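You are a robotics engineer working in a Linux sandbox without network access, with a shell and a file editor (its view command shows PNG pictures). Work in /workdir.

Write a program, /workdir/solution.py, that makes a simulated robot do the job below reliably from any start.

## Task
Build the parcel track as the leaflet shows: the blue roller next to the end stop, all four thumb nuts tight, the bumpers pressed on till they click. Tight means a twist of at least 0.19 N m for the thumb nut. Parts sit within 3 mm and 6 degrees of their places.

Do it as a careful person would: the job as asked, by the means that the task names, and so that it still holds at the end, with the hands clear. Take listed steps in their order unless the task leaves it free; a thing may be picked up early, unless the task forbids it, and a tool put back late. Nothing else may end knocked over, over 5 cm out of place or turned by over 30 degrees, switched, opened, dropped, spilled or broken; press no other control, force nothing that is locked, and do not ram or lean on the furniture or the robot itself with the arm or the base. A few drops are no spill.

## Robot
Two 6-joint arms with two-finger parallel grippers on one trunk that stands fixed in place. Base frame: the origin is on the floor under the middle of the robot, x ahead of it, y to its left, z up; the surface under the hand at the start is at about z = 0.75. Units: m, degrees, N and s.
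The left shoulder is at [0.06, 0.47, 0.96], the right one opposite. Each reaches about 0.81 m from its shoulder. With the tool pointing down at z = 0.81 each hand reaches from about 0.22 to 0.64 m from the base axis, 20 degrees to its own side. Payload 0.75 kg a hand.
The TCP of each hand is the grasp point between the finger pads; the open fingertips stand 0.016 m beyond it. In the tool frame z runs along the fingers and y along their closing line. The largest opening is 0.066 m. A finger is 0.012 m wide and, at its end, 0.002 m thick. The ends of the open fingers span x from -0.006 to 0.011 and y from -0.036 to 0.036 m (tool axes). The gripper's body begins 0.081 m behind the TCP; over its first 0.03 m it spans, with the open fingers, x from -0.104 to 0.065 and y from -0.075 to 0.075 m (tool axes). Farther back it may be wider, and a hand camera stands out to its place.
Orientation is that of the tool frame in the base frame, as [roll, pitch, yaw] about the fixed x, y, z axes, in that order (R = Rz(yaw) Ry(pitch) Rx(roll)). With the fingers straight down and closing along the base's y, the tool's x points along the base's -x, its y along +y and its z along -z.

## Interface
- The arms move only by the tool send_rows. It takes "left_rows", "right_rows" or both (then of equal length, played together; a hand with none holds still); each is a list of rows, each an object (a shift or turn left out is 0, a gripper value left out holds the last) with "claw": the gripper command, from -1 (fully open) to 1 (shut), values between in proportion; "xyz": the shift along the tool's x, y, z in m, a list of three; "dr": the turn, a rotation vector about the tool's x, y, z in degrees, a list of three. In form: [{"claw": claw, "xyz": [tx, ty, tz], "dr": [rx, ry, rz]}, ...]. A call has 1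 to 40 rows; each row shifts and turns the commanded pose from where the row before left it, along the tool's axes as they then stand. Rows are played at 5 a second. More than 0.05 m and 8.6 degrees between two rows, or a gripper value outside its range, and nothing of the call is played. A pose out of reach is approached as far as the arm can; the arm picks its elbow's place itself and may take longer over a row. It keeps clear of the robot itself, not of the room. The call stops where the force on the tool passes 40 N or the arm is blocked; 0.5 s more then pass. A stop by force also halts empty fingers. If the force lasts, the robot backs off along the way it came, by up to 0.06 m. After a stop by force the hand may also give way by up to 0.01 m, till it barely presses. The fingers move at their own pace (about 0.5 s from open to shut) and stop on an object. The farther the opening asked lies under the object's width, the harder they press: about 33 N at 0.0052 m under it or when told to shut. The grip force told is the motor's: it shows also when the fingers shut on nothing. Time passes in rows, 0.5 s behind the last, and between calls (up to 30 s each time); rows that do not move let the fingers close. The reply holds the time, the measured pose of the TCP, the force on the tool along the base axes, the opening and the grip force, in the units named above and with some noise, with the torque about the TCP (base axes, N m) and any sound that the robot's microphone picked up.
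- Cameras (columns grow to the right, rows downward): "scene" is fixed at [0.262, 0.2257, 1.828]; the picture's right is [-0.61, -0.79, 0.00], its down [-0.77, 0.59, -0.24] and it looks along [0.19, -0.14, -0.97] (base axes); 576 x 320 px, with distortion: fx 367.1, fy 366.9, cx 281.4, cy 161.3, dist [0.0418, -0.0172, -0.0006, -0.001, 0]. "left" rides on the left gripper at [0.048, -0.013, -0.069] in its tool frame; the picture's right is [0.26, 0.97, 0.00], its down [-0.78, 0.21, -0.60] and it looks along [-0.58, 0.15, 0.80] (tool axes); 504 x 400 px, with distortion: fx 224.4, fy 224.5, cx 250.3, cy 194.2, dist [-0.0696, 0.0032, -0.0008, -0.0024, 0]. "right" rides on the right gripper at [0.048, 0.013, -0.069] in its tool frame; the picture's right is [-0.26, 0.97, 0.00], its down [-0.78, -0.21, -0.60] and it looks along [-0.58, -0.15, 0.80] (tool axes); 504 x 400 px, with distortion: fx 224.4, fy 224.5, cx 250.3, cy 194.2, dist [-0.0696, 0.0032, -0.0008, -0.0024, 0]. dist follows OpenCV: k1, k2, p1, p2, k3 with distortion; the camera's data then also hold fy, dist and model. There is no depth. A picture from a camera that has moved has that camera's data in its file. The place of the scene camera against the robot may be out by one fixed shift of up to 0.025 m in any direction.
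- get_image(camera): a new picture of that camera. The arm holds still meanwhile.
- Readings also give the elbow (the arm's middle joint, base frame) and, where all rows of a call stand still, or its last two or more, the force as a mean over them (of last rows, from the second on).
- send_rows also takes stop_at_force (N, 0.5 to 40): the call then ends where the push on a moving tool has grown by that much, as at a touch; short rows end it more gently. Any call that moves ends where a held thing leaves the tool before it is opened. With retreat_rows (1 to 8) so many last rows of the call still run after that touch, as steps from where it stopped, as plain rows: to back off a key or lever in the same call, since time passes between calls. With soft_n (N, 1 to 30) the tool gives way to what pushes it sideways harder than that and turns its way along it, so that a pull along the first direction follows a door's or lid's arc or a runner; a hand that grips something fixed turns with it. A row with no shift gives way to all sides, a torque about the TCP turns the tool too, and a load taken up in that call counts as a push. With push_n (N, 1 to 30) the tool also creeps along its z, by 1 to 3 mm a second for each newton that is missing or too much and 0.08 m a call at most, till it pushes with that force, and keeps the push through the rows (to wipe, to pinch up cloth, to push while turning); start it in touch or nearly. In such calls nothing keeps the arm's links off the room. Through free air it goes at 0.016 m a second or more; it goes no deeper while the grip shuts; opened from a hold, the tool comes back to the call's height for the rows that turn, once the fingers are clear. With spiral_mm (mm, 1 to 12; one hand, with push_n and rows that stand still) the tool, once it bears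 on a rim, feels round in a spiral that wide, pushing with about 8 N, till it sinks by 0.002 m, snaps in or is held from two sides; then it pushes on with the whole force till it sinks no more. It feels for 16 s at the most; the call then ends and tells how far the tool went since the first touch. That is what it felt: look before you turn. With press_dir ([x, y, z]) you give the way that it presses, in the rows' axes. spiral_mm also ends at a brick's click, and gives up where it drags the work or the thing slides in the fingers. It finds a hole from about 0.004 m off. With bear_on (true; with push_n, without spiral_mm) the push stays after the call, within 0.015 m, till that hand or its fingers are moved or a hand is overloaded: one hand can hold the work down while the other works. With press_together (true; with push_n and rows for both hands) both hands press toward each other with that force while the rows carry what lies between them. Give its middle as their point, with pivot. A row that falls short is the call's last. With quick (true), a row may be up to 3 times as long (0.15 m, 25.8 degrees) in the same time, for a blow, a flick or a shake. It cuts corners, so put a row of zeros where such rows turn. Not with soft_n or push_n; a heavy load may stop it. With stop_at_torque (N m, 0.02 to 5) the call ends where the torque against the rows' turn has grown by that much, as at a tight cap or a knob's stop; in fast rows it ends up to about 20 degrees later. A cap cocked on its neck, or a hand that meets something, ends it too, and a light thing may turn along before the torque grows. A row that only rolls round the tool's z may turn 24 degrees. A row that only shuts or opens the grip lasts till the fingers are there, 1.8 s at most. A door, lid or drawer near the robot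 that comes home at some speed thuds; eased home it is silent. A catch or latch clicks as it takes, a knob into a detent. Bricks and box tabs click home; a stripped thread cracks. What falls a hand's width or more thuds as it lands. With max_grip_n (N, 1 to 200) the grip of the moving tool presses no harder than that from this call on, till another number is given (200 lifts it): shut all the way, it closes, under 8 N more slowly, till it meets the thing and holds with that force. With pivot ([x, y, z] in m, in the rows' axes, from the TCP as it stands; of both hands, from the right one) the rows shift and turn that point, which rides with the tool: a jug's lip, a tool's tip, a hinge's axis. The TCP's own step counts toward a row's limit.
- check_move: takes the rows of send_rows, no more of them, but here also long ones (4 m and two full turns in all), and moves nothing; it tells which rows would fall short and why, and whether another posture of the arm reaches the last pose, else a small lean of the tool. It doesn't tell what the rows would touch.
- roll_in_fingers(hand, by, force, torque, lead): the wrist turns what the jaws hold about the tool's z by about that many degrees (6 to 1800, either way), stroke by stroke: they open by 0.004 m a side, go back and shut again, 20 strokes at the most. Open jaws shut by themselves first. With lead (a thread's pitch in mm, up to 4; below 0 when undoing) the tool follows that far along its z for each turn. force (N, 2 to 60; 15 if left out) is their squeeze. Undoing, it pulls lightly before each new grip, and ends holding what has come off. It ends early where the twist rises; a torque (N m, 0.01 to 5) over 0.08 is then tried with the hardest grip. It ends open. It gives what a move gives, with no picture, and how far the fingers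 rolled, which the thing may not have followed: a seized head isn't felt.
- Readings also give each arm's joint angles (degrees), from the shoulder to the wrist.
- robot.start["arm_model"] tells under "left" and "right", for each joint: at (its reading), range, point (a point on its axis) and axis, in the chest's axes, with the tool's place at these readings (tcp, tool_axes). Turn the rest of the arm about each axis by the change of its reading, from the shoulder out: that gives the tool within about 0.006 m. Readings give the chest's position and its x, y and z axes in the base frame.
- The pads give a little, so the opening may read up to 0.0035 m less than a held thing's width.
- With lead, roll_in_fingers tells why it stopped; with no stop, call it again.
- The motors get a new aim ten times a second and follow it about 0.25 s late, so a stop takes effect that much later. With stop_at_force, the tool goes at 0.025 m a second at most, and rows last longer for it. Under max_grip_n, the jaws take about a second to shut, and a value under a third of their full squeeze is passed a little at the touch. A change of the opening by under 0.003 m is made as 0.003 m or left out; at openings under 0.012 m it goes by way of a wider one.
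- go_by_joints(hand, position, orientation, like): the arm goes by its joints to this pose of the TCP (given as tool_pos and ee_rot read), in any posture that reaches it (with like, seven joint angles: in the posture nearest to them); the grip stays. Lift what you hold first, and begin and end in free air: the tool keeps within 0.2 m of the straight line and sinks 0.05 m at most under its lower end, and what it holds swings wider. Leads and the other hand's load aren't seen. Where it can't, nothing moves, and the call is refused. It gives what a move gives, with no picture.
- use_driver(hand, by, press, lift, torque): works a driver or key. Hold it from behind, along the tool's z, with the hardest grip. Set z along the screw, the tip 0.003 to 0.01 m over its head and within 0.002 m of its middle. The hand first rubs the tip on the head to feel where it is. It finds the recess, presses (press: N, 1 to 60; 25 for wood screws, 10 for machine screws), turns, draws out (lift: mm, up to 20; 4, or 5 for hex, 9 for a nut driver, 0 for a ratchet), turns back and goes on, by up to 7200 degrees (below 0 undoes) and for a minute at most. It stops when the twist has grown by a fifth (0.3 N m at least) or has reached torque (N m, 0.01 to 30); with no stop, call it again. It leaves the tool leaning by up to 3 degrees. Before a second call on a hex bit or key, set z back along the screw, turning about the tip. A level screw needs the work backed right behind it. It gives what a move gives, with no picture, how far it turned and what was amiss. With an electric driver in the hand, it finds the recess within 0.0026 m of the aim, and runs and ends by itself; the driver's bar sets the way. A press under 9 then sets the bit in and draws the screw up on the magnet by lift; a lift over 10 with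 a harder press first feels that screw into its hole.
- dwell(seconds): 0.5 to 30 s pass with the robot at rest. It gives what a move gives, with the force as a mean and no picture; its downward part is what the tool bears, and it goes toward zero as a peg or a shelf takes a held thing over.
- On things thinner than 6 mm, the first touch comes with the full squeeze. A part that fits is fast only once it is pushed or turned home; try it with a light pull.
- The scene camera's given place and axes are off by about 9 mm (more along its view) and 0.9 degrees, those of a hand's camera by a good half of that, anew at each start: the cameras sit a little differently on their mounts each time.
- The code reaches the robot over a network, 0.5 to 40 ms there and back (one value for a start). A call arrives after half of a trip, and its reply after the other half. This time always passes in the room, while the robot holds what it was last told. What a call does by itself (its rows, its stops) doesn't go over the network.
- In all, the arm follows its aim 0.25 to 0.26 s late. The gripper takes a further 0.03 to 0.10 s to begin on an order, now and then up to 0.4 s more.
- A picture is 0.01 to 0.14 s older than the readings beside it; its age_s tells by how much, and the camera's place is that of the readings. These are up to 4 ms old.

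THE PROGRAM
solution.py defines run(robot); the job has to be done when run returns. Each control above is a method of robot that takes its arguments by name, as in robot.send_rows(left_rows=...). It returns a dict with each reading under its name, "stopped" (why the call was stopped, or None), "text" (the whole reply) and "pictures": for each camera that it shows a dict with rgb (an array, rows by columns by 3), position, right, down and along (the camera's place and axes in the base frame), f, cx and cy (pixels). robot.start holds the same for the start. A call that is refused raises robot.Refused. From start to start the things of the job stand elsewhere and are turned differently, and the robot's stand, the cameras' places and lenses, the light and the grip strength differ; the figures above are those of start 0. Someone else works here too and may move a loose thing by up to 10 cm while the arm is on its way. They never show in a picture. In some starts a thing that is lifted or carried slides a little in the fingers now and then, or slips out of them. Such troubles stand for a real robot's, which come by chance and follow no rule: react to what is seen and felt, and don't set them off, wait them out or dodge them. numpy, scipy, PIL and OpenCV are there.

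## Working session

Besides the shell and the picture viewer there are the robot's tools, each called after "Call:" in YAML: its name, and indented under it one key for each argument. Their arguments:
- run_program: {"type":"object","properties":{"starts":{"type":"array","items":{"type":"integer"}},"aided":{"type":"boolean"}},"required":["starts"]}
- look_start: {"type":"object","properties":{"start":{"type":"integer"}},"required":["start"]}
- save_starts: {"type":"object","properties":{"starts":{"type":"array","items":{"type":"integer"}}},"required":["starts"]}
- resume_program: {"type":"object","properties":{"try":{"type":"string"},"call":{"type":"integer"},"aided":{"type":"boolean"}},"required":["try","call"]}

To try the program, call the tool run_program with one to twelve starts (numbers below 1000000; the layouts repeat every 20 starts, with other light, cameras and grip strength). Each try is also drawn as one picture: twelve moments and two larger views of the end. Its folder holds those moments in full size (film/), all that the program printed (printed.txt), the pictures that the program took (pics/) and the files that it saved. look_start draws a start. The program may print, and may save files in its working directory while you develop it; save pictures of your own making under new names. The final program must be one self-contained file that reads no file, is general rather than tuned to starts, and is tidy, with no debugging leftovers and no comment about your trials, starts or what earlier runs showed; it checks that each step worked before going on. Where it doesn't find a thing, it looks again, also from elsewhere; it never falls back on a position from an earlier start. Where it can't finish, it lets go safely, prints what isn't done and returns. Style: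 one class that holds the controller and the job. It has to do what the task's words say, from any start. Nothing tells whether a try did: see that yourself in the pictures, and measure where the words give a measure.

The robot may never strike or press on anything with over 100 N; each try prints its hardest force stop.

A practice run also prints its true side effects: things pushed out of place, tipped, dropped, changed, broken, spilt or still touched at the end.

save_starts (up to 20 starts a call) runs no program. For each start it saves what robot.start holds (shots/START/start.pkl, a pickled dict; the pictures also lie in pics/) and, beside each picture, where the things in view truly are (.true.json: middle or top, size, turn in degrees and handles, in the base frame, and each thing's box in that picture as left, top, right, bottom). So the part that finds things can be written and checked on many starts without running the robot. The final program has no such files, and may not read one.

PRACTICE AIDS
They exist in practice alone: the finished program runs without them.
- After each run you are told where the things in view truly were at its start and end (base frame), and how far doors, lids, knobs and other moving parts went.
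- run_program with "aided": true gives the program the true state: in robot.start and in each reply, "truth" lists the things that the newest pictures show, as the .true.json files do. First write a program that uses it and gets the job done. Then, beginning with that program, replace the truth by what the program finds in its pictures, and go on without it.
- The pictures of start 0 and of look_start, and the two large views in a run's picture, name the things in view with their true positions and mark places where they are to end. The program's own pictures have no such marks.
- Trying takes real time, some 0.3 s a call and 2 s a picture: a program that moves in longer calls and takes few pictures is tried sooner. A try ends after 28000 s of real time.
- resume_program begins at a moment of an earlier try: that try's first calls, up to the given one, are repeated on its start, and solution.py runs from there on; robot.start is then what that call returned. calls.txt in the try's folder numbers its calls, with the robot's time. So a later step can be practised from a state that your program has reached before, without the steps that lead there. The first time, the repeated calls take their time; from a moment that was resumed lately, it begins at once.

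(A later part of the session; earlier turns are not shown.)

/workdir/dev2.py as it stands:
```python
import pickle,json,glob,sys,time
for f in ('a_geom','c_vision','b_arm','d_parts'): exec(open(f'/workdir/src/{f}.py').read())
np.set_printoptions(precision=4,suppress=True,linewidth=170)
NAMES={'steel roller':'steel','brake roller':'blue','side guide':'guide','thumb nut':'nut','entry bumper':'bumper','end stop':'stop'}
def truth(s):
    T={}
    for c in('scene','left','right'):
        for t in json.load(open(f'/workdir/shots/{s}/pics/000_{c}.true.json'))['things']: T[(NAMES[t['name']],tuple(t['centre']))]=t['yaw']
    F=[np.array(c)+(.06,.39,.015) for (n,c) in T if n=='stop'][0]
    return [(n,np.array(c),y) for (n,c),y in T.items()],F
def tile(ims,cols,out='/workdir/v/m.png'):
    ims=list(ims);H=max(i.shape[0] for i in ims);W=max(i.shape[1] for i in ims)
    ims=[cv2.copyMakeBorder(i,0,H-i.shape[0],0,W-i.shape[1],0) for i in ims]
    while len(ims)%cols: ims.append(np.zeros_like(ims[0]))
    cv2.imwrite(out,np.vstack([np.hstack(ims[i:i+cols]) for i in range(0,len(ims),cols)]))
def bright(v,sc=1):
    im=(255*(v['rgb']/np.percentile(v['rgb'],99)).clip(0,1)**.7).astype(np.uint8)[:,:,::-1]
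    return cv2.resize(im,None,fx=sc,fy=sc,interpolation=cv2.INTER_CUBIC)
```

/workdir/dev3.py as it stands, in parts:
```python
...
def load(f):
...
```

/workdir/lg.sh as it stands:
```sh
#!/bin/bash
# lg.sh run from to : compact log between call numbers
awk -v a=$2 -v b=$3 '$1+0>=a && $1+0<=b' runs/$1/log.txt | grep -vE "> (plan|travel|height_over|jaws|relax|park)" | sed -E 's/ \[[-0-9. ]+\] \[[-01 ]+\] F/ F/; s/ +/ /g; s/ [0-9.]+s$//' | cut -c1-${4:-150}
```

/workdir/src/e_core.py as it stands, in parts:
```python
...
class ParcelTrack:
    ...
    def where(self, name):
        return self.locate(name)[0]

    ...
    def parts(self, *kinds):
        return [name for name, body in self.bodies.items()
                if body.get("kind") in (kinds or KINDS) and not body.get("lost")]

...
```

```bash
cd /workdir; ./lg.sh 037_start177 321 350 170 | grep -v drive | head -90; ./lg.sh 037_start177 675 690 170 | grep -v drive
```

```text
321 645 DONE guide 1 None
321 645 CHECKPOINT 10
321 645 STEP 11 nut [ 0.076 -0.115 0.023] 0
321 645 > fit_nut nut 2
321 645 > spanner nut 2
321 645 spanner right lean 40.0 [-0.0039 0. 0.0118] 1.767648327985072 [-275. -370.] [-277.5 -322.5]
321 645 > stand_up nut 2
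321 645 > inspect nut 2
322 652 > face right 0.15
323 657 face right dist 150 [ 0.58 -0.12 -0.8 ] [ 47. 19. 113. -27. 42. 72.]
324 657 v126 r frame ok 0.49 34 [0.6 -0.5 -0.2|-0.0 -0.0 -0.1] far 0.4
324 657 AXIS [-0. -0. 1.] None
324 657 > take right nut 2
324 657 > pick right nut 2
324 657 > seize right nut 2
326 660 v127 r frame NO 0.38 38 [0.9 -0.6 0.7|0.1 -0.0 -0.3] far 0.7
326 660 v127 r nut 2 NO 0.01 1 [0.1 -0.0 0.1|-0.0 -0.0 0.0] far 0.1
326 660 > face right 0.16
327 663 face right dist 160 [ 0.71 -0.15 -0.69] [ 54. 18. 118. -46. 41. 95.]
328 663 v128 r frame NO 0.39 33 [0.8 -0.3 0.3|0.1 0.0 -0.2] far 0.6
328 663 v128 r nut 2 NO 0.00 0 [0.0 0.0 0.0|0.0 0.0 0.0] far 0.0
328 663 > face right 0.16
329 670 face right dist 160 [ 0.08 0.72 -0.69] [ 21. 20. 115. 44. 40. -102.]
330 670 v129 r frame ok 0.52 127 [-1.3 1.0 0.6|0.0 -0.0 0.0] far 1.1
330 670 v129 r nut 2 NO 0.00 0 [0.0 0.0 0.0|0.0 0.0 0.0] far 0.0
330 670 FAIL 11 nut nut 2 is not where it was ['fit_nut', 'take', 'pick', 'seize']
331 672 op 0.0263 0.1 F [-0.6, -0.5, -0.1] [0.05, -0.09, 0.02] at [0.2992 0.5595 0.9502]
332 673 op 0.0361 0.0 F [-1.0, -0.3, -0.9] [0.02, -0.16, 0.01] at [0.2992 0.5595 0.9503]
333 674 op 0.066 0.0 F [-3.1, -1.0, -1.1] [0.0, -0.12, -0.1] at [ 0.4174 -0.2416 0.8386]
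334 675 op 0.066 0.1 F [-1.7, -0.6, -1.4] [0.03, -0.15, -0.1] at [ 0.4175 -0.2415 0.8388]
336 683 > survey
337 683 v130 s frame ok 0.48 217 [0.2 0.7 -0.1|0.1 0.1 0.1] far 1.1
337 683 > spot
337 683 v130 s bumper 1 ok 1.00 30 [-0.2 -0.2 -0.1|0.0 -0.0 0.0] far 0.1
337 683 v130 s bumper 2 ok 1.00 35 [-0.4 -0.1 -0.1|0.0 -0.0 0.0] far 0.1
337 683 v130 s nut 1 ok 0.94 31 [0.0 0.0 0.0|-0.0 -0.0 -0.0] far 0.0
337 683 v130 s nut 2 ok 0.86 37 [-1.1 1.0 -0.0|0.0 -0.0 -0.0] far 0.3
337 683 v130 s nut 3 ok 0.85 35 [-0.4 -0.6 0.0|0.0 0.0 -0.0] far 0.2
337 683 v130 s nut 4 NO 0.41 14 [0.0 -0.9 0.0|-0.0 0.0 -0.0] far 0.2
337 683 v130 s nut 4 ok 0.52 17 [0.5 4.4 0.0|-0.0 -0.0 0.0] far 1.0
337 683 STEP 11 nut [ 0.076 -0.115 0.023] 1
337 683 > fit_nut nut 4
337 683 > spanner nut 4
337 683 spanner right lean 40.0 [-0.0039 0. 0.0118] 1.7786303379254946 [-275. -370.] [-277.5 -322.5]
337 683 > stand_up nut 4
337 683 > inspect nut 4
337 683 > face right 0.15
338 692 face right dist 150 [ 0.58 0.12 -0.8 ] [33. 55. 46. -9. 61. 18.]
339 692 v131 r frame ok 0.47 32 [-0.5 -1.5 -1.0|-0.3 0.1 0.1] far 0.9
339 692 AXIS [0. 0. 1.] None
339 692 > take right nut 4
339 692 FAIL 11 nut neither hand can get at nut 4 ['fit_nut', 'take']
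340 698 op 0.0361 0.1 F [-1.1, -0.4, -1.3] [0.03, -0.16, 0.01] at [0.2996 0.5596 0.9507]
341 699 op 0.0461 0.1 F [-1.7, -0.2, -0.9] [0.03, -0.17, -0.01] at [0.2997 0.5596 0.9508]
342 700 op 0.066 0.2 F [7.4, 6.2, -0.1] [-0.12, 0.08, -0.02] at [ 0.6105 -0.1452 0.837 ]
343 701 op 0.066 0.0 F [9.3, 4.9, -0.1] [-0.13, 0.08, -0.04] at [ 0.6107 -0.1448 0.8371]
345 710 > survey
346 710 v132 s frame ok 0.48 216 [0.1 0.2 -0.0|0.0 0.1 0.0] far 0.7
346 710 > spot
346 710 v132 s bumper 1 ok 1.00 31 [-0.2 -0.5 -0.1|0.0 -0.0 -0.0] far 0.1
346 710 v132 s bumper 2 ok 1.00 35 [-0.4 -0.3 -0.1|0.0 -0.0 0.0] far 0.1
346 710 v132 s nut 1 ok 0.94 30 [0.2 -0.2 0.0|-0.0 -0.0 -0.0] far 0.1
346 710 v132 s nut 2 ok 0.86 36 [-1.0 0.7 -0.0|0.0 -0.0 -0.0] far 0.3
346 710 v132 s nut 3 ok 0.85 35 [-0.4 -0.8 0.0|0.0 0.0 -0.0] far 0.2
346 710 v132 s nut 4 NO 0.38 12 [0.6 -0.5 0.0|-0.0 -0.0 -0.0] far 0.2
346 710 v132 s nut 4 ok 0.59 20 [0.3 4.0 0.0|0.0 -0.0 0.0] far 0.9
346 710 STEP 11 nut [ 0.076 -0.115 0.023] 2
346 710 > fit_nut nut 1
346 710 > spanner nut 1
346 710 spanner right lean 40.0 [-0.0039 0. 0.0118] 1.7777558755074274 [-275. -370.] [-277.5 -322.5]
346 710 > stand_up nut 1
346 710 > inspect nut 1
346 710 > face right 0.15
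347 717 face right dist 150 [ 0.58 -0.12 -0.8 ] [ 33. 22. 108. -24. 38. 57.]
348 717 v133 r frame ok 0.77 33 [0.3 0.2 0.4|0.1 0.0 -0.1] far 0.3
348 717 AXIS [0. 0. 1.] None
348 717 > take right nut 1
348 717 > pick right nut 1
348 717 > seize right nut 1
350 725 v134 r frame NO 0.00 0 [0.0 0.0 0.0|0.0 0.0 0.0] far 0.0
350 725 v134 r nut 1 ok 0.98 107 [-0.6 -0.7 0.9|-0.3 -0.0 0.0] far 0.9
350 725 > grip right nut 1
675 1503 v211 l frame NO 0.37 51 [-1.3 0.4 -0.5|0.1 0.1 -0.2] far 0.7
675 1503 v211 l nut 2 ok 0.78 75 [-0.5 -1.1 -0.3|0.0 -0.1 -0.0] far 0.7
675 1503 > sits nut 2
675 1503 sits True [ 0.2 0.2 0. -0.2 0.2 0. ]
675 1503 DONE nut 2 None
675 1503 CHECKPOINT 13
675 1503 STEP 14 nut [-0.076 0.115 0.023] 0
675 1503 > fit_nut nut 4
675 1503 > spanner nut 4
675 1503 spanner left lean 0.0 [0.0025 0. 0.012 ] 1.0219296079861824 [-327.5 -477.5] [-422.5 -467.5]
675 1503 > stand_up nut 4
675 1503 > inspect nut 4
676 1511 > face right 0.15
677 1518 face right dist 150 [ 0.58 0.12 -0.8 ] [33. 55. 46. -9. 61. 18.]
678 1518 v212 r frame NO 0.35 23 [0.9 -1.9 -0.2|-0.2 -0.1 -0.0] far 1.2
678 1518 AXIS [0. 0. 1.] None
678 1518 > take left nut 4
678 1518 FAIL 14 nut neither hand can get at nut 4 ['fit_nut', 'take']
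679 1521 op 0.0355 0.1 F [-1.9, -0.3, -1.0] [0.04, -0.16, -0.01] at [0.2996 0.5601 0.9497]
680 1523 op 0.0455 0.1 F [-1.4, -0.8, -0.7] [0.07, -0.11, -0.01] at [0.2995 0.5601 0.9498]
681 1524 op 0.066 0.0 F [-8.7, -4.8, -0.6] [0.13, -0.15, -0.01] at [ 0.6111 -0.1468 0.8395]
682 1525 op 0.066 0.1 F [-7.7, -4.9, -1.4] [0.1, -0.13, 0.05] at [ 0.6112 -0.1467 0.8397]
684 1533 > survey
685 1533 v213 s frame ok 0.48 195 [0.6 -0.4 -0.0|-0.0 0.1 0.0] far 0.9
685 1533 > spot
685 1533 v213 s bumper 1 ok 1.00 29 [0.1 -0.6 -0.0|0.0 -0.0 -0.0] far 0.1
685 1533 v213 s bumper 2 ok 1.00 33 [-0.3 -0.4 -0.1|0.0 -0.0 0.0] far 0.1
685 1533 v213 s nut 4 NO 0.38 13 [-1.4 -2.1 -0.0|0.0 0.0 -0.0] far 0.5
685 1533 v213 s nut 4 NO 0.24 7 [-0.1 2.0 0.0|-0.0 -0.0 0.0] far 0.4
685 1533 STEP 14 nut [-0.076 0.115 0.023] 1
685 1533 > fit_nut nut 4
685 1533 > spanner nut 4
685 1533 spanner left lean 0.0 [0.0025 0. 0.012 ] 1.0219171538597858 [-327.5 -477.5] [-422.5 -467.5]
685 1533 > stand_up nut 4
685 1533 > inspect nut 4
685 1533 > face right 0.15
686 1543 face right dist 150 [ 0.58 0.12 -0.8 ] [33. 55. 46. -9. 61. 18.]
687 1543 v214 r frame NO 0.36 25 [0.6 -1.4 -0.7|-0.2 -0.1 -0.0] far 0.9
687 1543 AXIS [0. 0. 1.] None
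687 1543 > take left nut 4
687 1543 FAIL 14 nut neither hand can get at nut 4 ['fit_nut', 'take']
688 1546 op 0.0455 0.1 F [-2.8, -1.4, -1.4] [0.04, -0.13, 0.02] at [0.3 0.5602 0.9503]
689 1548 op 0.0555 0.0 F [-2.4, -0.4, -0.7] [0.07, -0.12, 0.0] at [0.2999 0.5604 0.9503]
690 1548 op 0.066 0.0 F [-1.2, -1.6, -0.5] [-0.09, 0.1, -0.02] at [ 0.6103 -0.1464 0.8382]
```

```bash
cd /workdir; cat fake.py; cat mo.py; ls runs/037_start177/*.pkl | tr '\n' ' ' | sed 's#runs/037_start177/##g'
```

```text
# offline smoke test: kinematic robot, start pictures
import pickle,os,sys
exec(open('/workdir/solution.py').read())
from dev2 import truth
class Fake:
    Refused=KeyboardInterrupt
    def __init__(s,n):
        s.start=pickle.load(open(f'/workdir/shots/{n}/start.pkl','rb'));s.d=dict(s.start);s.T={h:ParcelTrack.reading(s.start,h) for h in HANDS};s.t=0
    def rep(s):
        for h in HANDS:
            a=joints_for(inverse(shoulder(h))@s.T[h]);q=a+friction_band(a).mean(0);T=shoulder(h)@chain(q)[0]
            s.d[h+'_tool_pos']=T[:3,3];s.d[h+'_ee_rot']=Rotation.from_matrix(T[:3,:3]).as_euler('xyz',degrees=True);s.d[h+'_joint angles']=np.insert(np.degrees(q)*SENSE[h],2,0)
        s.d['clock']=s.t;return dict(s.d)
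    def go_by_joints(s,hand,position,orientation,like): s.T[hand]=pose(position,Rotation.from_euler('xyz',orientation,degrees=True).as_matrix());return s.rep()
    def send_rows(s,**k):
        for h in HANDS:
            for r in k.get(h+'_rows',[]):
                assert np.linalg.norm(r['xyz'])<.05 and np.linalg.norm(r['dr'])<8.6
                s.T[h]=s.T[h]@pose(r['xyz'],Rotation.from_rotvec(r['dr'],degrees=True).as_matrix());s.d[h+'_opening']=.033*(1-r['claw']);s.t+=.2
        s.t+=.5;return s.rep()
    def get_image(s,camera): return s.start
def setup(n,F=None):
    os.makedirs('/tmp/fk',exist_ok=True);os.chdir('/tmp/fk');s=Dev(Fake(n));th,F0=truth(n);F=F0 if F is None else np.r_[F,RAIL_TOP]
    for h in HANDS: s.jump(h,s.solve(h,s.home(h)))
    s.put('frame',None,pose(F),1,.1);s.bodies['bench']['pose']=pose(F)
    for k,c,y in th: s.enter(k,pose(c+F-F0,turn(EZ,y+(0 if k=='guide' else 90))))
    return s
def stub(s):
    s.look=lambda *a,**k:setattr(s,'frame_seen',True) or 1;s.holds=lambda *a:True;s.prepare=lambda:None;s.height_over=lambda *a:0;s.picture=lambda e:None;s.checkpoint=lambda t:0
    g=s.glide
    def glide(h,T,*a,**k):
        if abs(T[2,3]-s.where(h)[2,3]-.005)>1e-9: g(h,T,*a,**k)
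    s.glide=glide
    def press(*a): s.heard+='click'
    s.stand_up=lambda n:0;s.comes_up=lambda h:False;s.press=press;s.confirm=lambda h,n,seat:s.bodies[n].update(fitted=True)
    s.twist=lambda h:.4*any(s.bodies[n].get('turned',0)>2170 and np.linalg.norm(s.where(n)[:3,3]-s.where(h)[:3,3])<.04 for n in s.parts('nut'))
if __name__=='__main__':
  for n in sys.argv[1:]:
    s=setup(int(n));stub(s);s.logf=open('/tmp/fk/log%s.txt'%n,'w');s.survey=s.let_go=lambda *a:1/0
    t=time.time()
    try: s.todo=s.steps();experiment(s)
    except Exception as e:
        import traceback;print(traceback.format_exc()[-900:] if not isinstance(e,ZeroDivisionError) else 'failed step %d'%s.k)
    print(n,'cpu %.0f'%(time.time()-t),'sim %.0f'%s.last['clock'],s.calls,flush=True)
#!/usr/bin/env python3
# mo.py scale cols run_start:n,n,n ...
import sys,cv2,numpy as np
sc=float(sys.argv[1]);cols=int(sys.argv[2]);ims=[]
for a in sys.argv[3:]:
    d,ns=a.split(':');r,st=d.split('_')
    for n in ns.split(','):
        im=cv2.imread(f'/workdir/runs/{r}_start{st}/v{int(n):03d}.jpg');im=cv2.resize(im,(int(1008*sc),int(800*sc)) if im.shape[1]==1008 else (int(1008*sc),int(560*sc)),interpolation=cv2.INTER_AREA)
        im=np.pad(im,((0,int(800*sc)-im.shape[0]),(0,0),(0,0)));cv2.putText(im,st+':'+n,(5,18),0,.6,(0,255,255),2);ims.append(im)
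while len(ims)%cols: ims.append(ims[0]*0)
cv2.imwrite('/workdir/v/m.png',np.vstack([np.hstack(ims[i:i+cols]) for i in range(0,len(ims),cols)]))
ck_00.pkl ck_01.pkl ck_02.pkl ck_03.pkl ck_04.pkl ck_05.pkl ck_06.pkl ck_07.pkl ck_08.pkl ck_09.pkl ck_10.pkl ck_11.pkl ck_12.pkl ck_13.pkl v005.pkl v015.pkl v116.pkl v117.pkl v118.pkl v119.pkl v120.pkl v121.pkl v122.pkl v123.pkl v124.pkl v125.pkl v126.pkl v127.pkl v128.pkl v129.pkl v130.pkl v131.pkl v132.pkl v172.pkl v173.pkl v174.pkl v175.pkl v176.pkl v177.pkl v178.pkl v179.pkl v180.pkl v181.pkl v182.pkl v183.pkl v184.pkl v185.pkl v186.pkl v199.pkl v200.pkl v201.pkl v202.pkl v203.pkl v204.pkl v205.pkl v206.pkl v207.pkl v208.pkl v209.pkl v210.pkl v211.pkl v212.pkl v213.pkl v214.pkl v215.pkl v216.pkl v217.pkl v218.pkl v219.pkl v220.pkl v221.pkl v222.pkl v223.pkl v224.pkl 
```

```bash
cd /workdir; python3 - <<'E'
import cv2,numpy as np
from dev3 import *
s,v=load('runs/037_start177/v213.pkl')
im=bright(v,3)
cam=s.where('scene camera')
for n in s.parts('nut','bumper'):
    print(n,s.where(n)[:3,3],s.bodies[n]['parent'])
print(s.where('bench')[:3,3])
cv2.imwrite('v/m.png',im[:, 200:1500])
E
cat src/c_vision.py
```

```text
nut 1 [ 0.5854 -0.0532  0.8269] frame
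nut 2 [0.5846 0.1768 0.827 ] frame
nut 3 [ 0.4334 -0.0537  0.8269] frame
[0.5128 0.0606 0.804 ]
# ---------------------------------------------------------------- shapes

def polyhedron(corners, paint, edges=True, step=0.003):
    """A convex solid: its planes, and points with directions along its edges."""
    corners = np.asarray(corners, float)
    planes = np.unique(np.round(ConvexHull(corners).equations, 7) + 0.0, axis=0)
    on = np.abs(corners @ planes[:, :3].T + planes[:, 3]) < 1e-6
    points, tangents = [np.zeros((0, 3))], [np.zeros((0, 3))]
    for i, j in itertools.combinations(range(len(corners)), 2):
        if edges and (on[i] & on[j]).sum() >= 2:
            span = corners[j] - corners[i]
            n = max(1, round(np.linalg.norm(span) / step))
            points.append(corners[i] + np.outer((np.arange(n) + 0.5) / n, span))
            tangents.append(np.tile(unit(span), (n, 1)))
    return dict(planes=planes, tube=None, paint=paint, points=np.vstack(points), tangents=np.vstack(tangents),
                hull=corners)


def box(xs, ys, zs, paint, **options):
    return polyhedron(list(itertools.product(xs, ys, zs)), paint, **options)


def cylinder(a, b, radius, paint, rims=(0, 1), sides=True, step=0.003):
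    """A round solid from a to b. Its side outline depends on the view and is made in outline()."""
    a, b = np.asarray(a, float), np.asarray(b, float)
    axis = unit(b - a)
    u = unit(np.cross(axis, EX if abs(axis[0]) < 0.9 else EY))
    angles = np.linspace(0, 2 * np.pi, max(14, round(2 * np.pi * radius / step)), endpoint=False)
    ring = np.outer(np.cos(angles), u) + np.outer(np.sin(angles), np.cross(axis, u))
    n = max(2, round(np.linalg.norm(b - a) / step)) if sides else 0
    return dict(planes=np.array([np.r_[-axis, axis @ a], np.r_[axis, -axis @ b]]), tube=(a, axis, radius),
                paint=paint, spine=a + np.outer((np.arange(n) + 0.5) / max(n, 1), b - a),
                points=np.vstack([np.zeros((0, 3))] + [(a, b)[k] + radius * ring for k in rims]),
                tangents=np.vstack([np.zeros((0, 3))] + [np.cross(axis, ring) for _ in rims]),
                hull=np.vstack([a + 1.03 * radius * ring, b + 1.03 * radius * ring]))


def skin(solids, step):
    """Points all over the surfaces of some solids."""
    points = []
    for s in solids:
        for a, b, c in s["hull"][ConvexHull(s["hull"]).simplices]:
            n = int(max(np.linalg.norm(b - a), np.linalg.norm(c - a)) / step) + 2
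            u, v = (w.reshape(-1, 1) for w in np.meshgrid(*[np.linspace(0, 1, n)] * 2))
            points.append(a + u * (b - a + v * (c - b)))
    points = np.vstack(points)
    points = points[np.unique(np.round(points / step), axis=0, return_index=True)[1]]
    return np.vstack([points] + [s["hull"] for s in solids])


def gap(solids, points):
    """Roughly the least distance from any of the points to some flat-faced solids."""
    return min((points @ s["planes"][:, :3].T + s["planes"][:, 3]).max(1).min() for s in solids)


def outline(solids, eye):
    """Points and directions of all edges that may show from eye (in the solids' own frame)."""
    points, tangents = [s["points"] for s in solids], [s["tangents"] for s in solids]
    for s in solids:
        if s["tube"] is not None and len(s["spine"]):
            a, axis, radius = s["tube"]
            out = eye - a - axis * ((eye - a) @ axis)
            cosine = min(1.0, radius / np.linalg.norm(out))
            for side in (-1, 1):
                offset = cosine * unit(out) + side * np.sqrt(1 - cosine ** 2) * np.cross(axis, unit(out))
                points.append(s["spine"] + radius * offset)
                tangents.append(np.tile(axis, (len(s["spine"]), 1)))
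    return np.vstack(points), np.vstack(tangents)


def cast(things, eye, rays):
    """Distance, expected colour and shininess of what each ray meets first among things = [(solids, pose)]."""
    depth, shiny = np.full(len(rays), np.inf), np.zeros(len(rays), bool)
    colour = np.full((len(rays), 3), np.nan)
    for solids, T in things:
        o, v = carry(inverse(T), eye), rays @ T[:3, :3]
        for s in solids:
            slope, outside = v @ s["planes"][:, :3].T, s["planes"][:, :3] @ o + s["planes"][:, 3]
            t = -outside / np.where(np.abs(slope) < 1e-12, 1e-12, slope)
            entries = np.where(slope <= -1e-12, t, -np.inf)
            near, far = entries.max(1), np.where(slope > -1e-12, t, np.inf).min(1)
            side = np.zeros(len(rays), bool)
            if s["tube"] is not None:
                a, axis, radius = s["tube"]
                w, f = o - a - axis * ((o - a) @ axis), v - np.outer(v @ axis, axis)
                A, B = (f * f).sum(1) + 1e-12, f @ w
                root = B * B - A * (w @ w - radius ** 2)
                first = (-B - np.sqrt(np.abs(root))) / A
                side = first > near
                near = np.maximum(near, first)
                far = np.where(root > 0, np.minimum(far, (-B + np.sqrt(np.abs(root))) / A), -np.inf)
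            hit = np.flatnonzero((near < far) & (near > 0) & (near < depth))
            if not len(hit):
                continue
            normal = s["planes"][entries[hit].argmax(1), :3]
            if s["tube"] is not None:
                normal = np.where(side[hit, None], (w + f[hit] * near[hit, None]) / radius, normal)
            top, flank = np.array(PAINT[s["paint"]], float)
            depth[hit], shiny[hit] = near[hit], s["paint"] == "chrome"
            colour[hit] = flank + np.maximum(normal @ T[2, :3], 0)[:, None] ** 2 * (top - flank)
            if s["paint"] == "chrome":
                colour[hit] += 230 * ((normal * f[hit]).sum(1) / np.sqrt(A[hit]))[:, None] ** 12
    return depth, colour, shiny


# ---------------------------------------------------------------- pictures

def make_view(picture):
    """A picture with its lens, its given pose and its brightness-normalised colour gradients."""
    u, _, v = np.linalg.svd(np.array([picture["right"], picture["down"], picture["along"]], float).T)
    rgb = np.asarray(picture["rgb"], np.float32)
    light = cv2.GaussianBlur(rgb.mean(2), (0, 0), 3.0)[..., None] + 0.12 * rgb.mean()
    fine, coarse = ([cv2.Sobel(cv2.GaussianBlur(rgb, (0, 0), blur), cv2.CV_32F, *d, ksize=3, scale=gain / 8) / light
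                     for d in ((1, 0), (0, 1))] for blur, gain in ((0.8, 1), (3.0, 1.5)))
    return dict(rgb=rgb, fine=fine, coarse=coarse, given=pose(picture["position"], u @ v),
                focal=np.array([picture["f"], picture.get("fy", picture["f"])], float),
                centre=np.array([picture["cx"], picture["cy"]], float),
                dist=np.array(picture.get("dist", [0] * 5), float))


def project(view, Q):
    """Pixels of points given in the camera's frame; points far outside the view land far outside the picture."""
    k1, k2, p1, p2, k3 = view["dist"].tolist()
    z = np.maximum(Q[..., 2], 1e-4)
    x, y = Q[..., 0] / z, Q[..., 1] / z
    r2 = np.minimum(x * x + y * y, 2.6)
    k = 1 + r2 * (k1 + r2 * (k2 + r2 * k3)) + np.clip(2 * (p1 * y + p2 * x), -0.05, 0.05)
    bent = np.stack([x * k + p2 * r2, y * k + p1 * r2], -1)
    return bent * view["focal"] + view["centre"]


def sight(view, pixels):
    """Unit rays in the camera's frame through the given pixels."""
    pixels = np.asarray(pixels, float)
    Q = np.concatenate([(pixels - view["centre"]) / view["focal"], np.ones(pixels.shape[:-1] + (1,))], -1)
    for _ in range(12):
        Q[..., :2] += (pixels - project(view, Q)) / view["focal"]
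    return Q / np.linalg.norm(Q, axis=-1, keepdims=True)


def sample(image, pixels):
    pixels = np.clip(pixels, -9, 2000).astype(np.float32)
    return cv2.remap(image, pixels[..., 0], pixels[..., 1], cv2.INTER_LINEAR)


def within(view, pixels, margin=3):
    size = np.array(view["rgb"].shape[1::-1])
    return ((pixels > margin) & (pixels < size - 1 - margin)).all(-1)


def expected_edges(view, camera, targets, others, limit=700):
    """Edge points of the targets that should show, with their normals in the picture and their colour steps."""
    eye, to_camera = camera[:3, 3], inverse(camera)
    found = [(outline(solids, carry(inverse(T), eye)), T) for solids, T in targets]
    P = np.vstack([carry(T, o[0]) for o, T in found])
    along = np.vstack([o[1] @ T[:3, :3].T for o, T in found])
    uv = project(view, carry(to_camera, P))
    tangent = project(view, carry(to_camera, P + 1e-4 * along)) - uv
    length = np.linalg.norm(tangent, axis=1)
    distance = np.linalg.norm(P - eye, axis=1)
    keep = within(view, uv) & (length * distance > 0.2e-4 * view["focal"][0])
    if len(uv):
        keep &= sample(view["blind"], uv[None])[0] == 0
    P, uv, distance = P[keep], uv[keep], distance[keep]
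    normal = tangent[keep] @ [[0, 1], [-1, 0]] / length[keep, None]
    keep = cast(targets + others, eye, (P - eye) / distance[:, None])[0] > distance - 0.0008
    P, uv, normal = P[keep], uv[keep], normal[keep]
    rays = sight(view, np.vstack([uv + 1.2 * normal, uv - 1.2 * normal])) @ camera[:3, :3].T
    _, colour, shiny = cast(targets + others, eye, rays)
    vague = np.split(shiny | np.isnan(colour[:, 0]), 2)
    (ahead, behind), either = np.split(colour, 2), np.logical_xor(*vague)
    step = (ahead - behind) / (0.5 * (ahead + behind).mean(1, keepdims=True) + 12)
    either &= ~(np.linalg.norm(step, axis=1) > 1.0)
    step[either] = 0.3
    size = np.nan_to_num(np.linalg.norm(step, axis=1))
    keep = np.flatnonzero((size > 0.3) & ~np.logical_and(*vague))
    cells = np.c_[np.round(uv[keep] / 2.5), np.round(normal[keep] * 1.4)]
    keep = keep[np.sort(np.unique(cells, axis=0, return_index=True)[1])]
    keep = keep[np.linspace(0, len(keep) - 1, min(limit, len(keep))).astype(int)]
    return dict(P=P[keep], normal=normal[keep], step=step[keep] / size[keep, None], either=either[keep])


def response(view, edges, pixels, scale="fine"):
    """How strongly each edge's colour step, or any step where that is not known, shows at pixels (edges by
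    candidates by 2), and how strongly it shows along the edge instead of across it."""
    du, dv = (sample(g, pixels) for g in view[scale])
    nu, nv = edges["normal"].astype(np.float32).T[:, :, None, None]
    value, skew = (np.where(edges["either"][:, None], 0.8 * np.sqrt(np.einsum("nkc,nkc->nk", g, g)),
                            np.einsum("nkc,nc->nk", g, edges["step"].astype(np.float32)))
                   for g in (du * nu + dv * nv, dv * nu - du * nv))
    return value * (sample(view["blind"], pixels) == 0), np.abs(skew)


def pixel_jacobian(view, camera, P, centre):
    to_camera = inverse(camera)
    uv = project(view, carry(to_camera, P))
    moves = [np.tile(e, (len(P), 1)) for e in np.eye(3)] + [np.cross(e, P - centre) for e in np.eye(3)]
    return uv, np.stack([(project(view, carry(to_camera, P + 1e-5 * m)) - uv) / 1e-5 for m in moves], -1)


def align(view, camera, targets, others, centre, prior, tries=1500):
    """Move the targets as one body about centre till their edges lie on those of the picture.

    Returns the twist, the information that the picture gives on it, the share of the expected edges
    that were found, the same for those that mark the ends of its length, and their number."""
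    rng = np.random.default_rng(0)
    values, vectors = np.linalg.eigh(prior)
    root = vectors * np.sqrt(np.maximum(values, 0))
    nothing = dict(twist=np.zeros(6), information=np.zeros((6, 6)), share=0.0, ends=0.0, count=0)

    def linear(edges, z):
        twist = root @ z
        return pixel_jacobian(view, camera, carry(motion(twist, centre), edges["P"]), centre + twist[:3])

    def edges_at(z):
        """The edges to expect; those that alone pin down some direction count for more."""
        M = motion(root @ z, centre)
        edges = expected_edges(view, camera, [(s, M @ T) for s, T in targets], others)
        edges["P"] = carry(inverse(M), edges["P"])
        J = np.einsum("nd,ndk->nk", edges["normal"], linear(edges, z)[1]) @ root
        leverage = (J @ np.linalg.inv(J.T @ J + 0.25 * len(J) * np.eye(6) + 1e-9 * np.eye(6)) * J).sum(1)
        edges["worth"] = 0.4 + 0.6 * np.minimum(leverage * len(J) / (leverage.sum() + 1e-9), 4)
        return edges

    def refine(edges, z, windows):
        for window in windows:
            uv, J = linear(edges, z)
            J = np.einsum("nd,ndk->nk", edges["normal"], J) @ root
            offsets = np.arange(-window - 1, window + 1.01, 0.5)
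            value, skew = response(view, edges, uv[:, None] + offsets[None, :, None] * edges["normal"][:, None])
            before, middle, after = value[:, :-2], value[:, 1:-1], value[:, 2:]
            peak = (middle >= before) & (middle > after) & (middle > 0.025 + 1.2 * skew[:, 1:-1])
            merit = peak * np.sqrt(np.clip(middle, 0, 0.3)) * np.exp(-0.5 * (offsets[1:-1] / (0.7 * window)) ** 2)
            rows, k = np.arange(len(uv)), merit.argmax(1)
            a, b, c = before[rows, k], middle[rows, k], after[rows, k]
            miss = offsets[k + 1] + 0.25 * np.clip((a - c) / np.minimum(a - 2 * b + c, -1e-9), -1, 1)
            trust = (merit[rows, k] > 0) * np.clip(b / 0.1, 0, 1)
            dz = np.zeros(6)
            for _ in range(4):
                left = miss - J @ dz
                weight = trust / (1 + (left / (0.25 * window)) ** 2) ** 2
                H = (J.T * weight) @ J / (0.4 * window) ** 2
                dz = np.linalg.solve(H + np.eye(6), (J.T * weight) @ miss / (0.4 * window) ** 2 - z)
            z = z + dz
        return z, weight, (trust > 0) & (np.abs(miss - J @ dz) < 1.0)

    edges = edges_at(np.zeros(6))
    if len(edges["P"]) < 8:
        return nothing
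    few = {k: v[::1 + len(v) // 260] for k, v in edges.items()}
    J = linear(few, np.zeros(6))[1] @ root
    wander = np.sqrt((J ** 2).sum((1, 2)).mean())
    guesses = [np.zeros(6)]
    if wander > 1.5:
        Q = carry(inverse(camera), few["P"]).astype(np.float32)
        moves = (np.array([lever(arm)[:3] for arm in few["P"] - centre]) @ root).astype(np.float32)
        moves = np.einsum("dc,ndk->nkc", camera[:3, :3].astype(np.float32), moves)
        pool = np.vstack([np.zeros(6), 1.3 * rng.standard_normal((tries, 6))])
        for reach, narrowing in ((1, 0.35), (0.35, 0.18), (0.18, 0.08), (0.08, 0.04), (0, None)):
            if narrowing and reach * wander < 1:
                continue
            value, skew = response(view, few, project(view, Q[:, None] + pool.astype(np.float32) @ moves),
                                   "coarse" if reach * wander > 4 else "fine")
            score = few["worth"] @ np.clip(value - 0.7 * skew, -0.02, 0.1) / 0.1 - (pool ** 2).sum(1)
            best = pool[np.argsort(-score)[:40]]
            if narrowing:
                pool = np.vstack([best, np.repeat(best, tries // 40, 0)
                                  + narrowing * rng.standard_normal((tries // 40 * 40, 6))])
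        for z in best:
            if len(guesses) < 6 and all(np.sqrt(((J @ (z - g)) ** 2).sum(1).mean()) > 2 for g in guesses):
                guesses.append(z)
        _, sizes, ways = np.linalg.svd(np.einsum("nd,ndk->nk", few["normal"], J), full_matrices=False)
        steps = min(6, int(2 * sizes[0] / np.sqrt(len(J)) / 4))
        guesses += [2 * k / steps * ways[0] for k in range(-steps, steps + 1) if k]
    fits = [refine(few, z, (5, 4, 3, 2.5, 2)) for z in guesses]
    z = max(fits, key=lambda f: (f[1] + f[2]) @ few["worth"] - f[0] @ f[0])[0]
    for windows in ((3, 2.5, 2), (2, 2, 2)):
        edges = edges_at(z)
        if len(edges["P"]) < 8:
            return nothing
        z, weight, good = refine(edges, z, windows)
    uv = linear(edges, z)[0]  # DEV
    J = np.einsum("nd,ndk->nk", edges["normal"], linear(edges, z)[1])
    information = (J.T * weight) @ J / (0.4 ** 2 * (1 + weight.sum() / 25))
    lengthwise = np.abs(J[:, :3] @ motion(root @ z)[:3, :3] @ targets[0][1][:3, 0]) / np.linalg.norm(J[:, :3], axis=1)
    marks = lengthwise > 0.15
    return dict(twist=root @ z, information=information, share=float(np.average(good, weights=edges["worth"])),
                pixels=uv, good=good, far=float(np.linalg.norm(z)),  # DEV
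                ends=(good & marks).sum() / max(marks.sum(), 4), count=int(good.sum()), middle=edges["P"].mean(0))


def tone(colours):
    """Colours on logarithmic scales: brightness, from blue to yellow, and from green to purple."""
    r, g, b = np.moveaxis(np.log(np.asarray(colours, np.float32) + 8), -1, 0)
    return np.stack([(r + g + b) / 3, 1.13 * r - 0.28 * g - 0.85 * b, 1.13 * r - 1.98 * g + 0.85 * b], -1)


def search(view, camera, solids, height, region, turns, cell, bench=None, cues=(1, 1, 1)):
    """Look for a thing that lies on the mat, by comparing the picture's ground plan with rendered templates.

    region is ((x from, x to), (y from, y to)), and cues weigh brightness and hues. Once the bench's pose is known,
    only its mat counts as ground. Returns the scores and poses of the best matches."""
    eye, radius = camera[:3, 3], max(np.linalg.norm(s["hull"], axis=1).max() for s in solids) + 0.012
    xs, ys = (np.arange(a - radius, b + radius, cell) for a, b in region)
    grid = np.stack(np.meshgrid(xs, ys, [height], indexing="ij"), -1)[:, :, 0]
    pixels = project(view, carry(inverse(camera), grid))
    seen = ground = within(view, pixels) & (sample(view["blind"], pixels) == 0)
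    if bench is not None:
        behind = carry(inverse(bench), eye + (grid - eye) * (eye[2] - MAT_TOP) / (eye[2] - height))
        ground = seen & inside(behind, np.add(MAT, (0.005, -0.005)))
    if ground.sum() < 500:
        return []

    def contrast(colours):
        if bench is not None:
            return tone(colours) - np.median(tone(colours)[ground], axis=0)
        around = cv2.medianBlur(np.clip(colours, 0, 255).astype(np.uint8), 2 * round(0.05 / cell) + 1)
        return tone(colours) - tone(around)

    def slide(image, kernel):
        return cv2.filter2D(np.float32(image), -1, np.ascontiguousarray(kernel, np.float32),
                            borderType=cv2.BORDER_CONSTANT)

    plan = contrast(sample(view["rgb"], pixels)) * seen[..., None] * cues
    power, middle = (plan ** 2).sum(-1), np.r_[np.mean(region, axis=1), height]
    steps = np.arange(-round(radius / cell), round(radius / cell) + 1) * cell
    patch = np.stack(np.meshgrid(steps, steps, [0], indexing="ij"), -1)[:, :, 0]
    rays = (patch + middle - eye).reshape(-1, 3)
    rays /= np.linalg.norm(rays, axis=1, keepdims=True)
    blur = max(0.6, 0.7 * np.linalg.norm(middle - eye) / view["focal"][0] / cell)
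    best, which = np.zeros(seen.shape), np.zeros(seen.shape, int)
    for k, R in enumerate(turns):
        colour = cast([(solids, pose(middle, R))], eye, rays)[1].reshape(patch.shape)
        body = np.float32(~np.isnan(colour[..., 0]))
        colour[body == 0] = PAINT["mat"][0]
        template = cv2.GaussianBlur(colour, (0, 0), blur)
        template = (contrast(template) if bench is None else tone(template) - tone(PAINT["mat"][0])) * cues
        window = cv2.dilate(body, disc(round(0.007 / cell)))
        energy = (template ** 2).sum(-1) * window
        match = sum(slide(plan[..., c], template[..., c] * window) for c in range(3))
        score = 2 * match / (slide(power, body) + slide(power * ground, window - body)
                             + 0.5 * (slide(seen, energy) + energy.sum()) + 1e-6)
        which[score > best] = k
        best = np.maximum(best, score)
    peaks = inside(grid, region) & (best > 0.25) & (best >= cv2.dilate(best, disc(3)))
    order = np.argsort(-best[peaks])[:60]
    return [(score, pose(point, turns[k]))
            for score, point, k in zip(best[peaks][order], grid[peaks][order], which[peaks][order])]


def inside(points, region):
    return np.all([(points[..., k] >= a) & (points[..., k] <= b) for k, (a, b) in enumerate(region)], axis=0)


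def silhouette(view, camera, things, margin):
    """A mask over what some things hide in a picture, grown by so many pixels."""
    mask = np.zeros(view["rgb"].shape[:2], np.uint8)
    for solids, T in things:
        for solid in solids:
            corners = carry(inverse(camera) @ T, solid["hull"])
            ahead = corners[:, 2] > 0.004
            if ahead.all() or (len(corners) > 8 and ahead.sum() > 2):
                pixels = np.clip(project(view, corners[ahead]), -9000, 9000).astype(np.int32)
                cv2.fillConvexPoly(mask, cv2.convexHull(pixels), 1)
    return cv2.dilate(mask, disc(margin))


def disc(radius):
    return cv2.getStructuringElement(cv2.MORPH_ELLIPSE, (2 * radius + 1, 2 * radius + 1))
```

View /workdir/v/m.png

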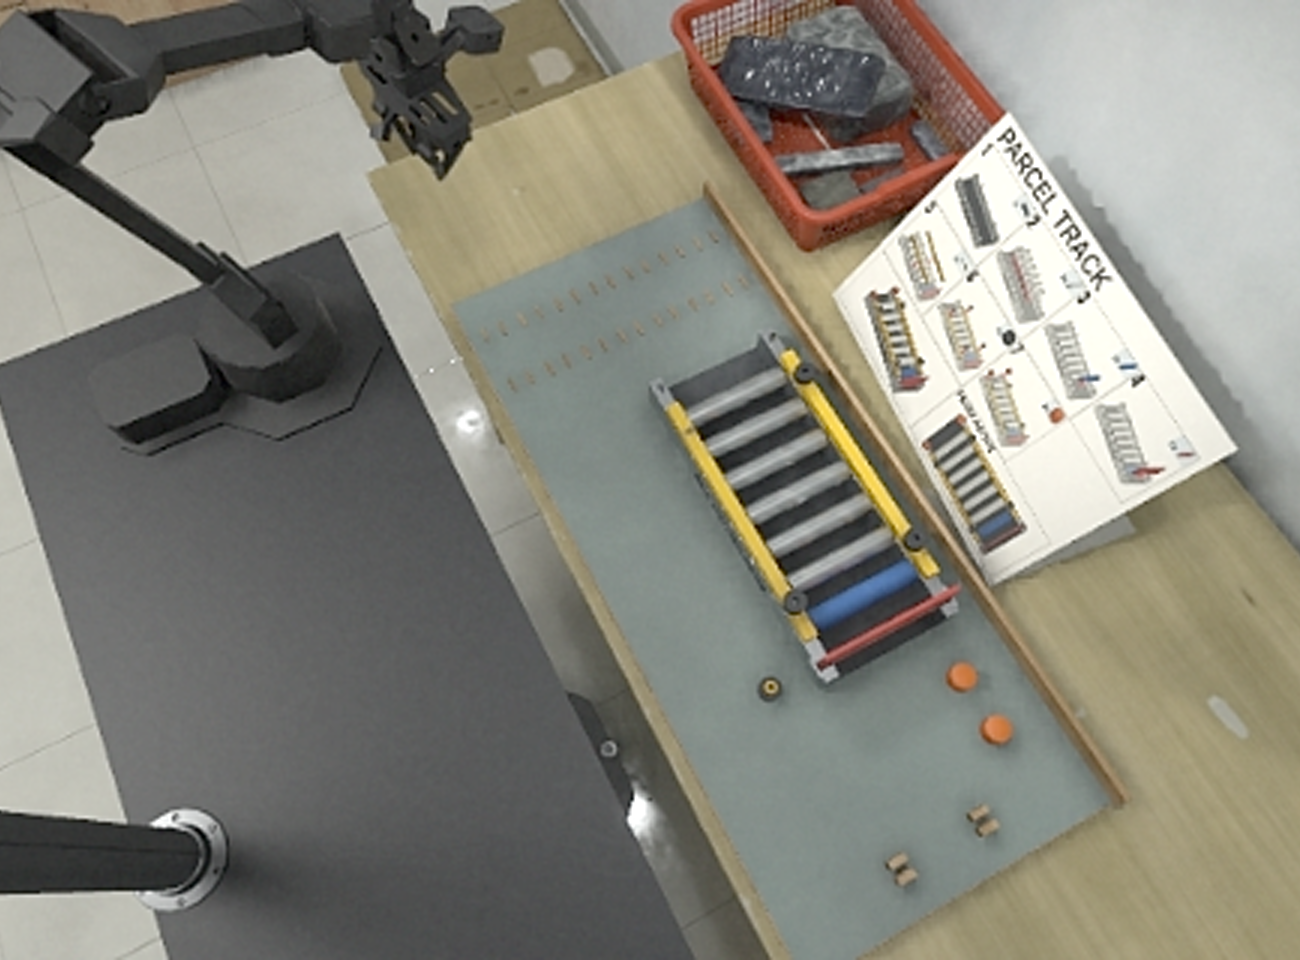

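```bash
cd /workdir; for d in runs/02[5-9]_* runs/03[0-7]_*; do n=$(grep -c . $d/log.txt 2>/dev/null); f=$(grep -E "FAIL" $d/log.txt 2>/dev/null | sed -E "s/\[.*//" | cut -d' ' -f1,4- | cut -c1-90 | head -5 | tr '\n' '|'); [ -n "$f" ] && echo "$(basename $d): $f"; done
```

```text
025_start100: 842 16 bumper bumper 2 is not where it was |
025_start108: 203 5 steel no steel is to be found |233 5 steel no steel is to be found |263 5 steel no steel is to be found |293 5 steel no steel is to be found |323 5 steel no steel is to be found |
025_start109: 696 14 nut nut 3 is not where it was |
025_start111: 214 5 steel steel 5 does not sit in its place |252 5 steel steel 5 does not sit in its place |
025_start112: 829 16 bumper bumper 1 does not click |861 16 bumper no bumper is to be found |891 16 bumper no bumper is to be found |921 16 bumper no bumper is to be found |951 16 bumper no bumper is to be found |
025_start117: 287 9 guide the left arm was stopped: stopped in row 8 (left hand): the held thing left th|
025_start119: 231 6 steel no steel is to be found |261 6 steel no steel is to be found |291 6 steel no steel is to be found |321 6 steel no steel is to be found |351 6 steel no steel is to be found |
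025_start133: 341 10 guide guide 2 is not where it was |
025_start75: 399 11 nut the right arm cannot reach there |
025_start78: 635 14 nut nut 4 is not where it was |
025_start83: 786 14 nut nut 1 is not where it was |
034_start141: 364 11 nut the grip on nut 2 failed |487 12 nut nut 4 is not where it was |
034_start144: 235 6 steel the left arm was stopped: stopped in row 1 (left hand): the force on the tool |567 12 nut the grip on nut 1 failed |
034_start145: 659 13 nut nut 3 is not where it was |
034_start146: 326 11 nut nut 3 is not where it was |
034_start148: 560 13 nut nut 2 is not where it was |
034_start155: 407 11 nut the right arm cannot reach there |449 11 nut nut 4 is not between the fingers |463 11 nut nut 4 is not where it was |1097 14 nut no thumb nut is to be found |1159 14 nut no thumb nut is to be found |
034_start157: 252 8 stop stop 1 has slipped out of the right hand |316 8 stop no end stop is to be found |378 8 stop no end stop is to be found |431 8 stop neither hand can bring stop 1 to its place |437 8 stop neither hand can bring stop 1 to its place |
035_start157: 258 8 stop stop 1 has slipped out of the right hand |
036_start155: 865 13 nut nut 4 is not where it was |
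037_start151: 549 12 nut nut 2 is not where it was |
037_start152: 217 7 blue blue 1 does not show in the other hand |
037_start156: 506 11 nut nut 4 is not between the fingers |
037_start159: 584 13 nut nut 1 is not where it was |
037_start162: 381 10 guide the right arm was stopped: stopped in row 12 (right hand): the held thing lef|389 10 guide neither hand can bring guide 2 to its place |394 10 guide neither hand can bring guide 2 to its place |399 10 guide neither hand can bring guide 2 to its place |404 10 guide neither hand can bring guide 2 to its place |
037_start175: 518 11 nut the right arm cannot reach there |
037_start177: 330 11 nut nut 2 is not where it was |339 11 nut neither hand can get at nut 4 |560 13 nut neither hand can get at nut 4 |678 14 nut neither hand can get at nut 4 |687 14 nut neither hand can get at nut 4 |
```

```bash
cd /workdir; ./mo.py 0.5 3 037_177:126,127,128,129,131,212
```

```text
(no output)
```

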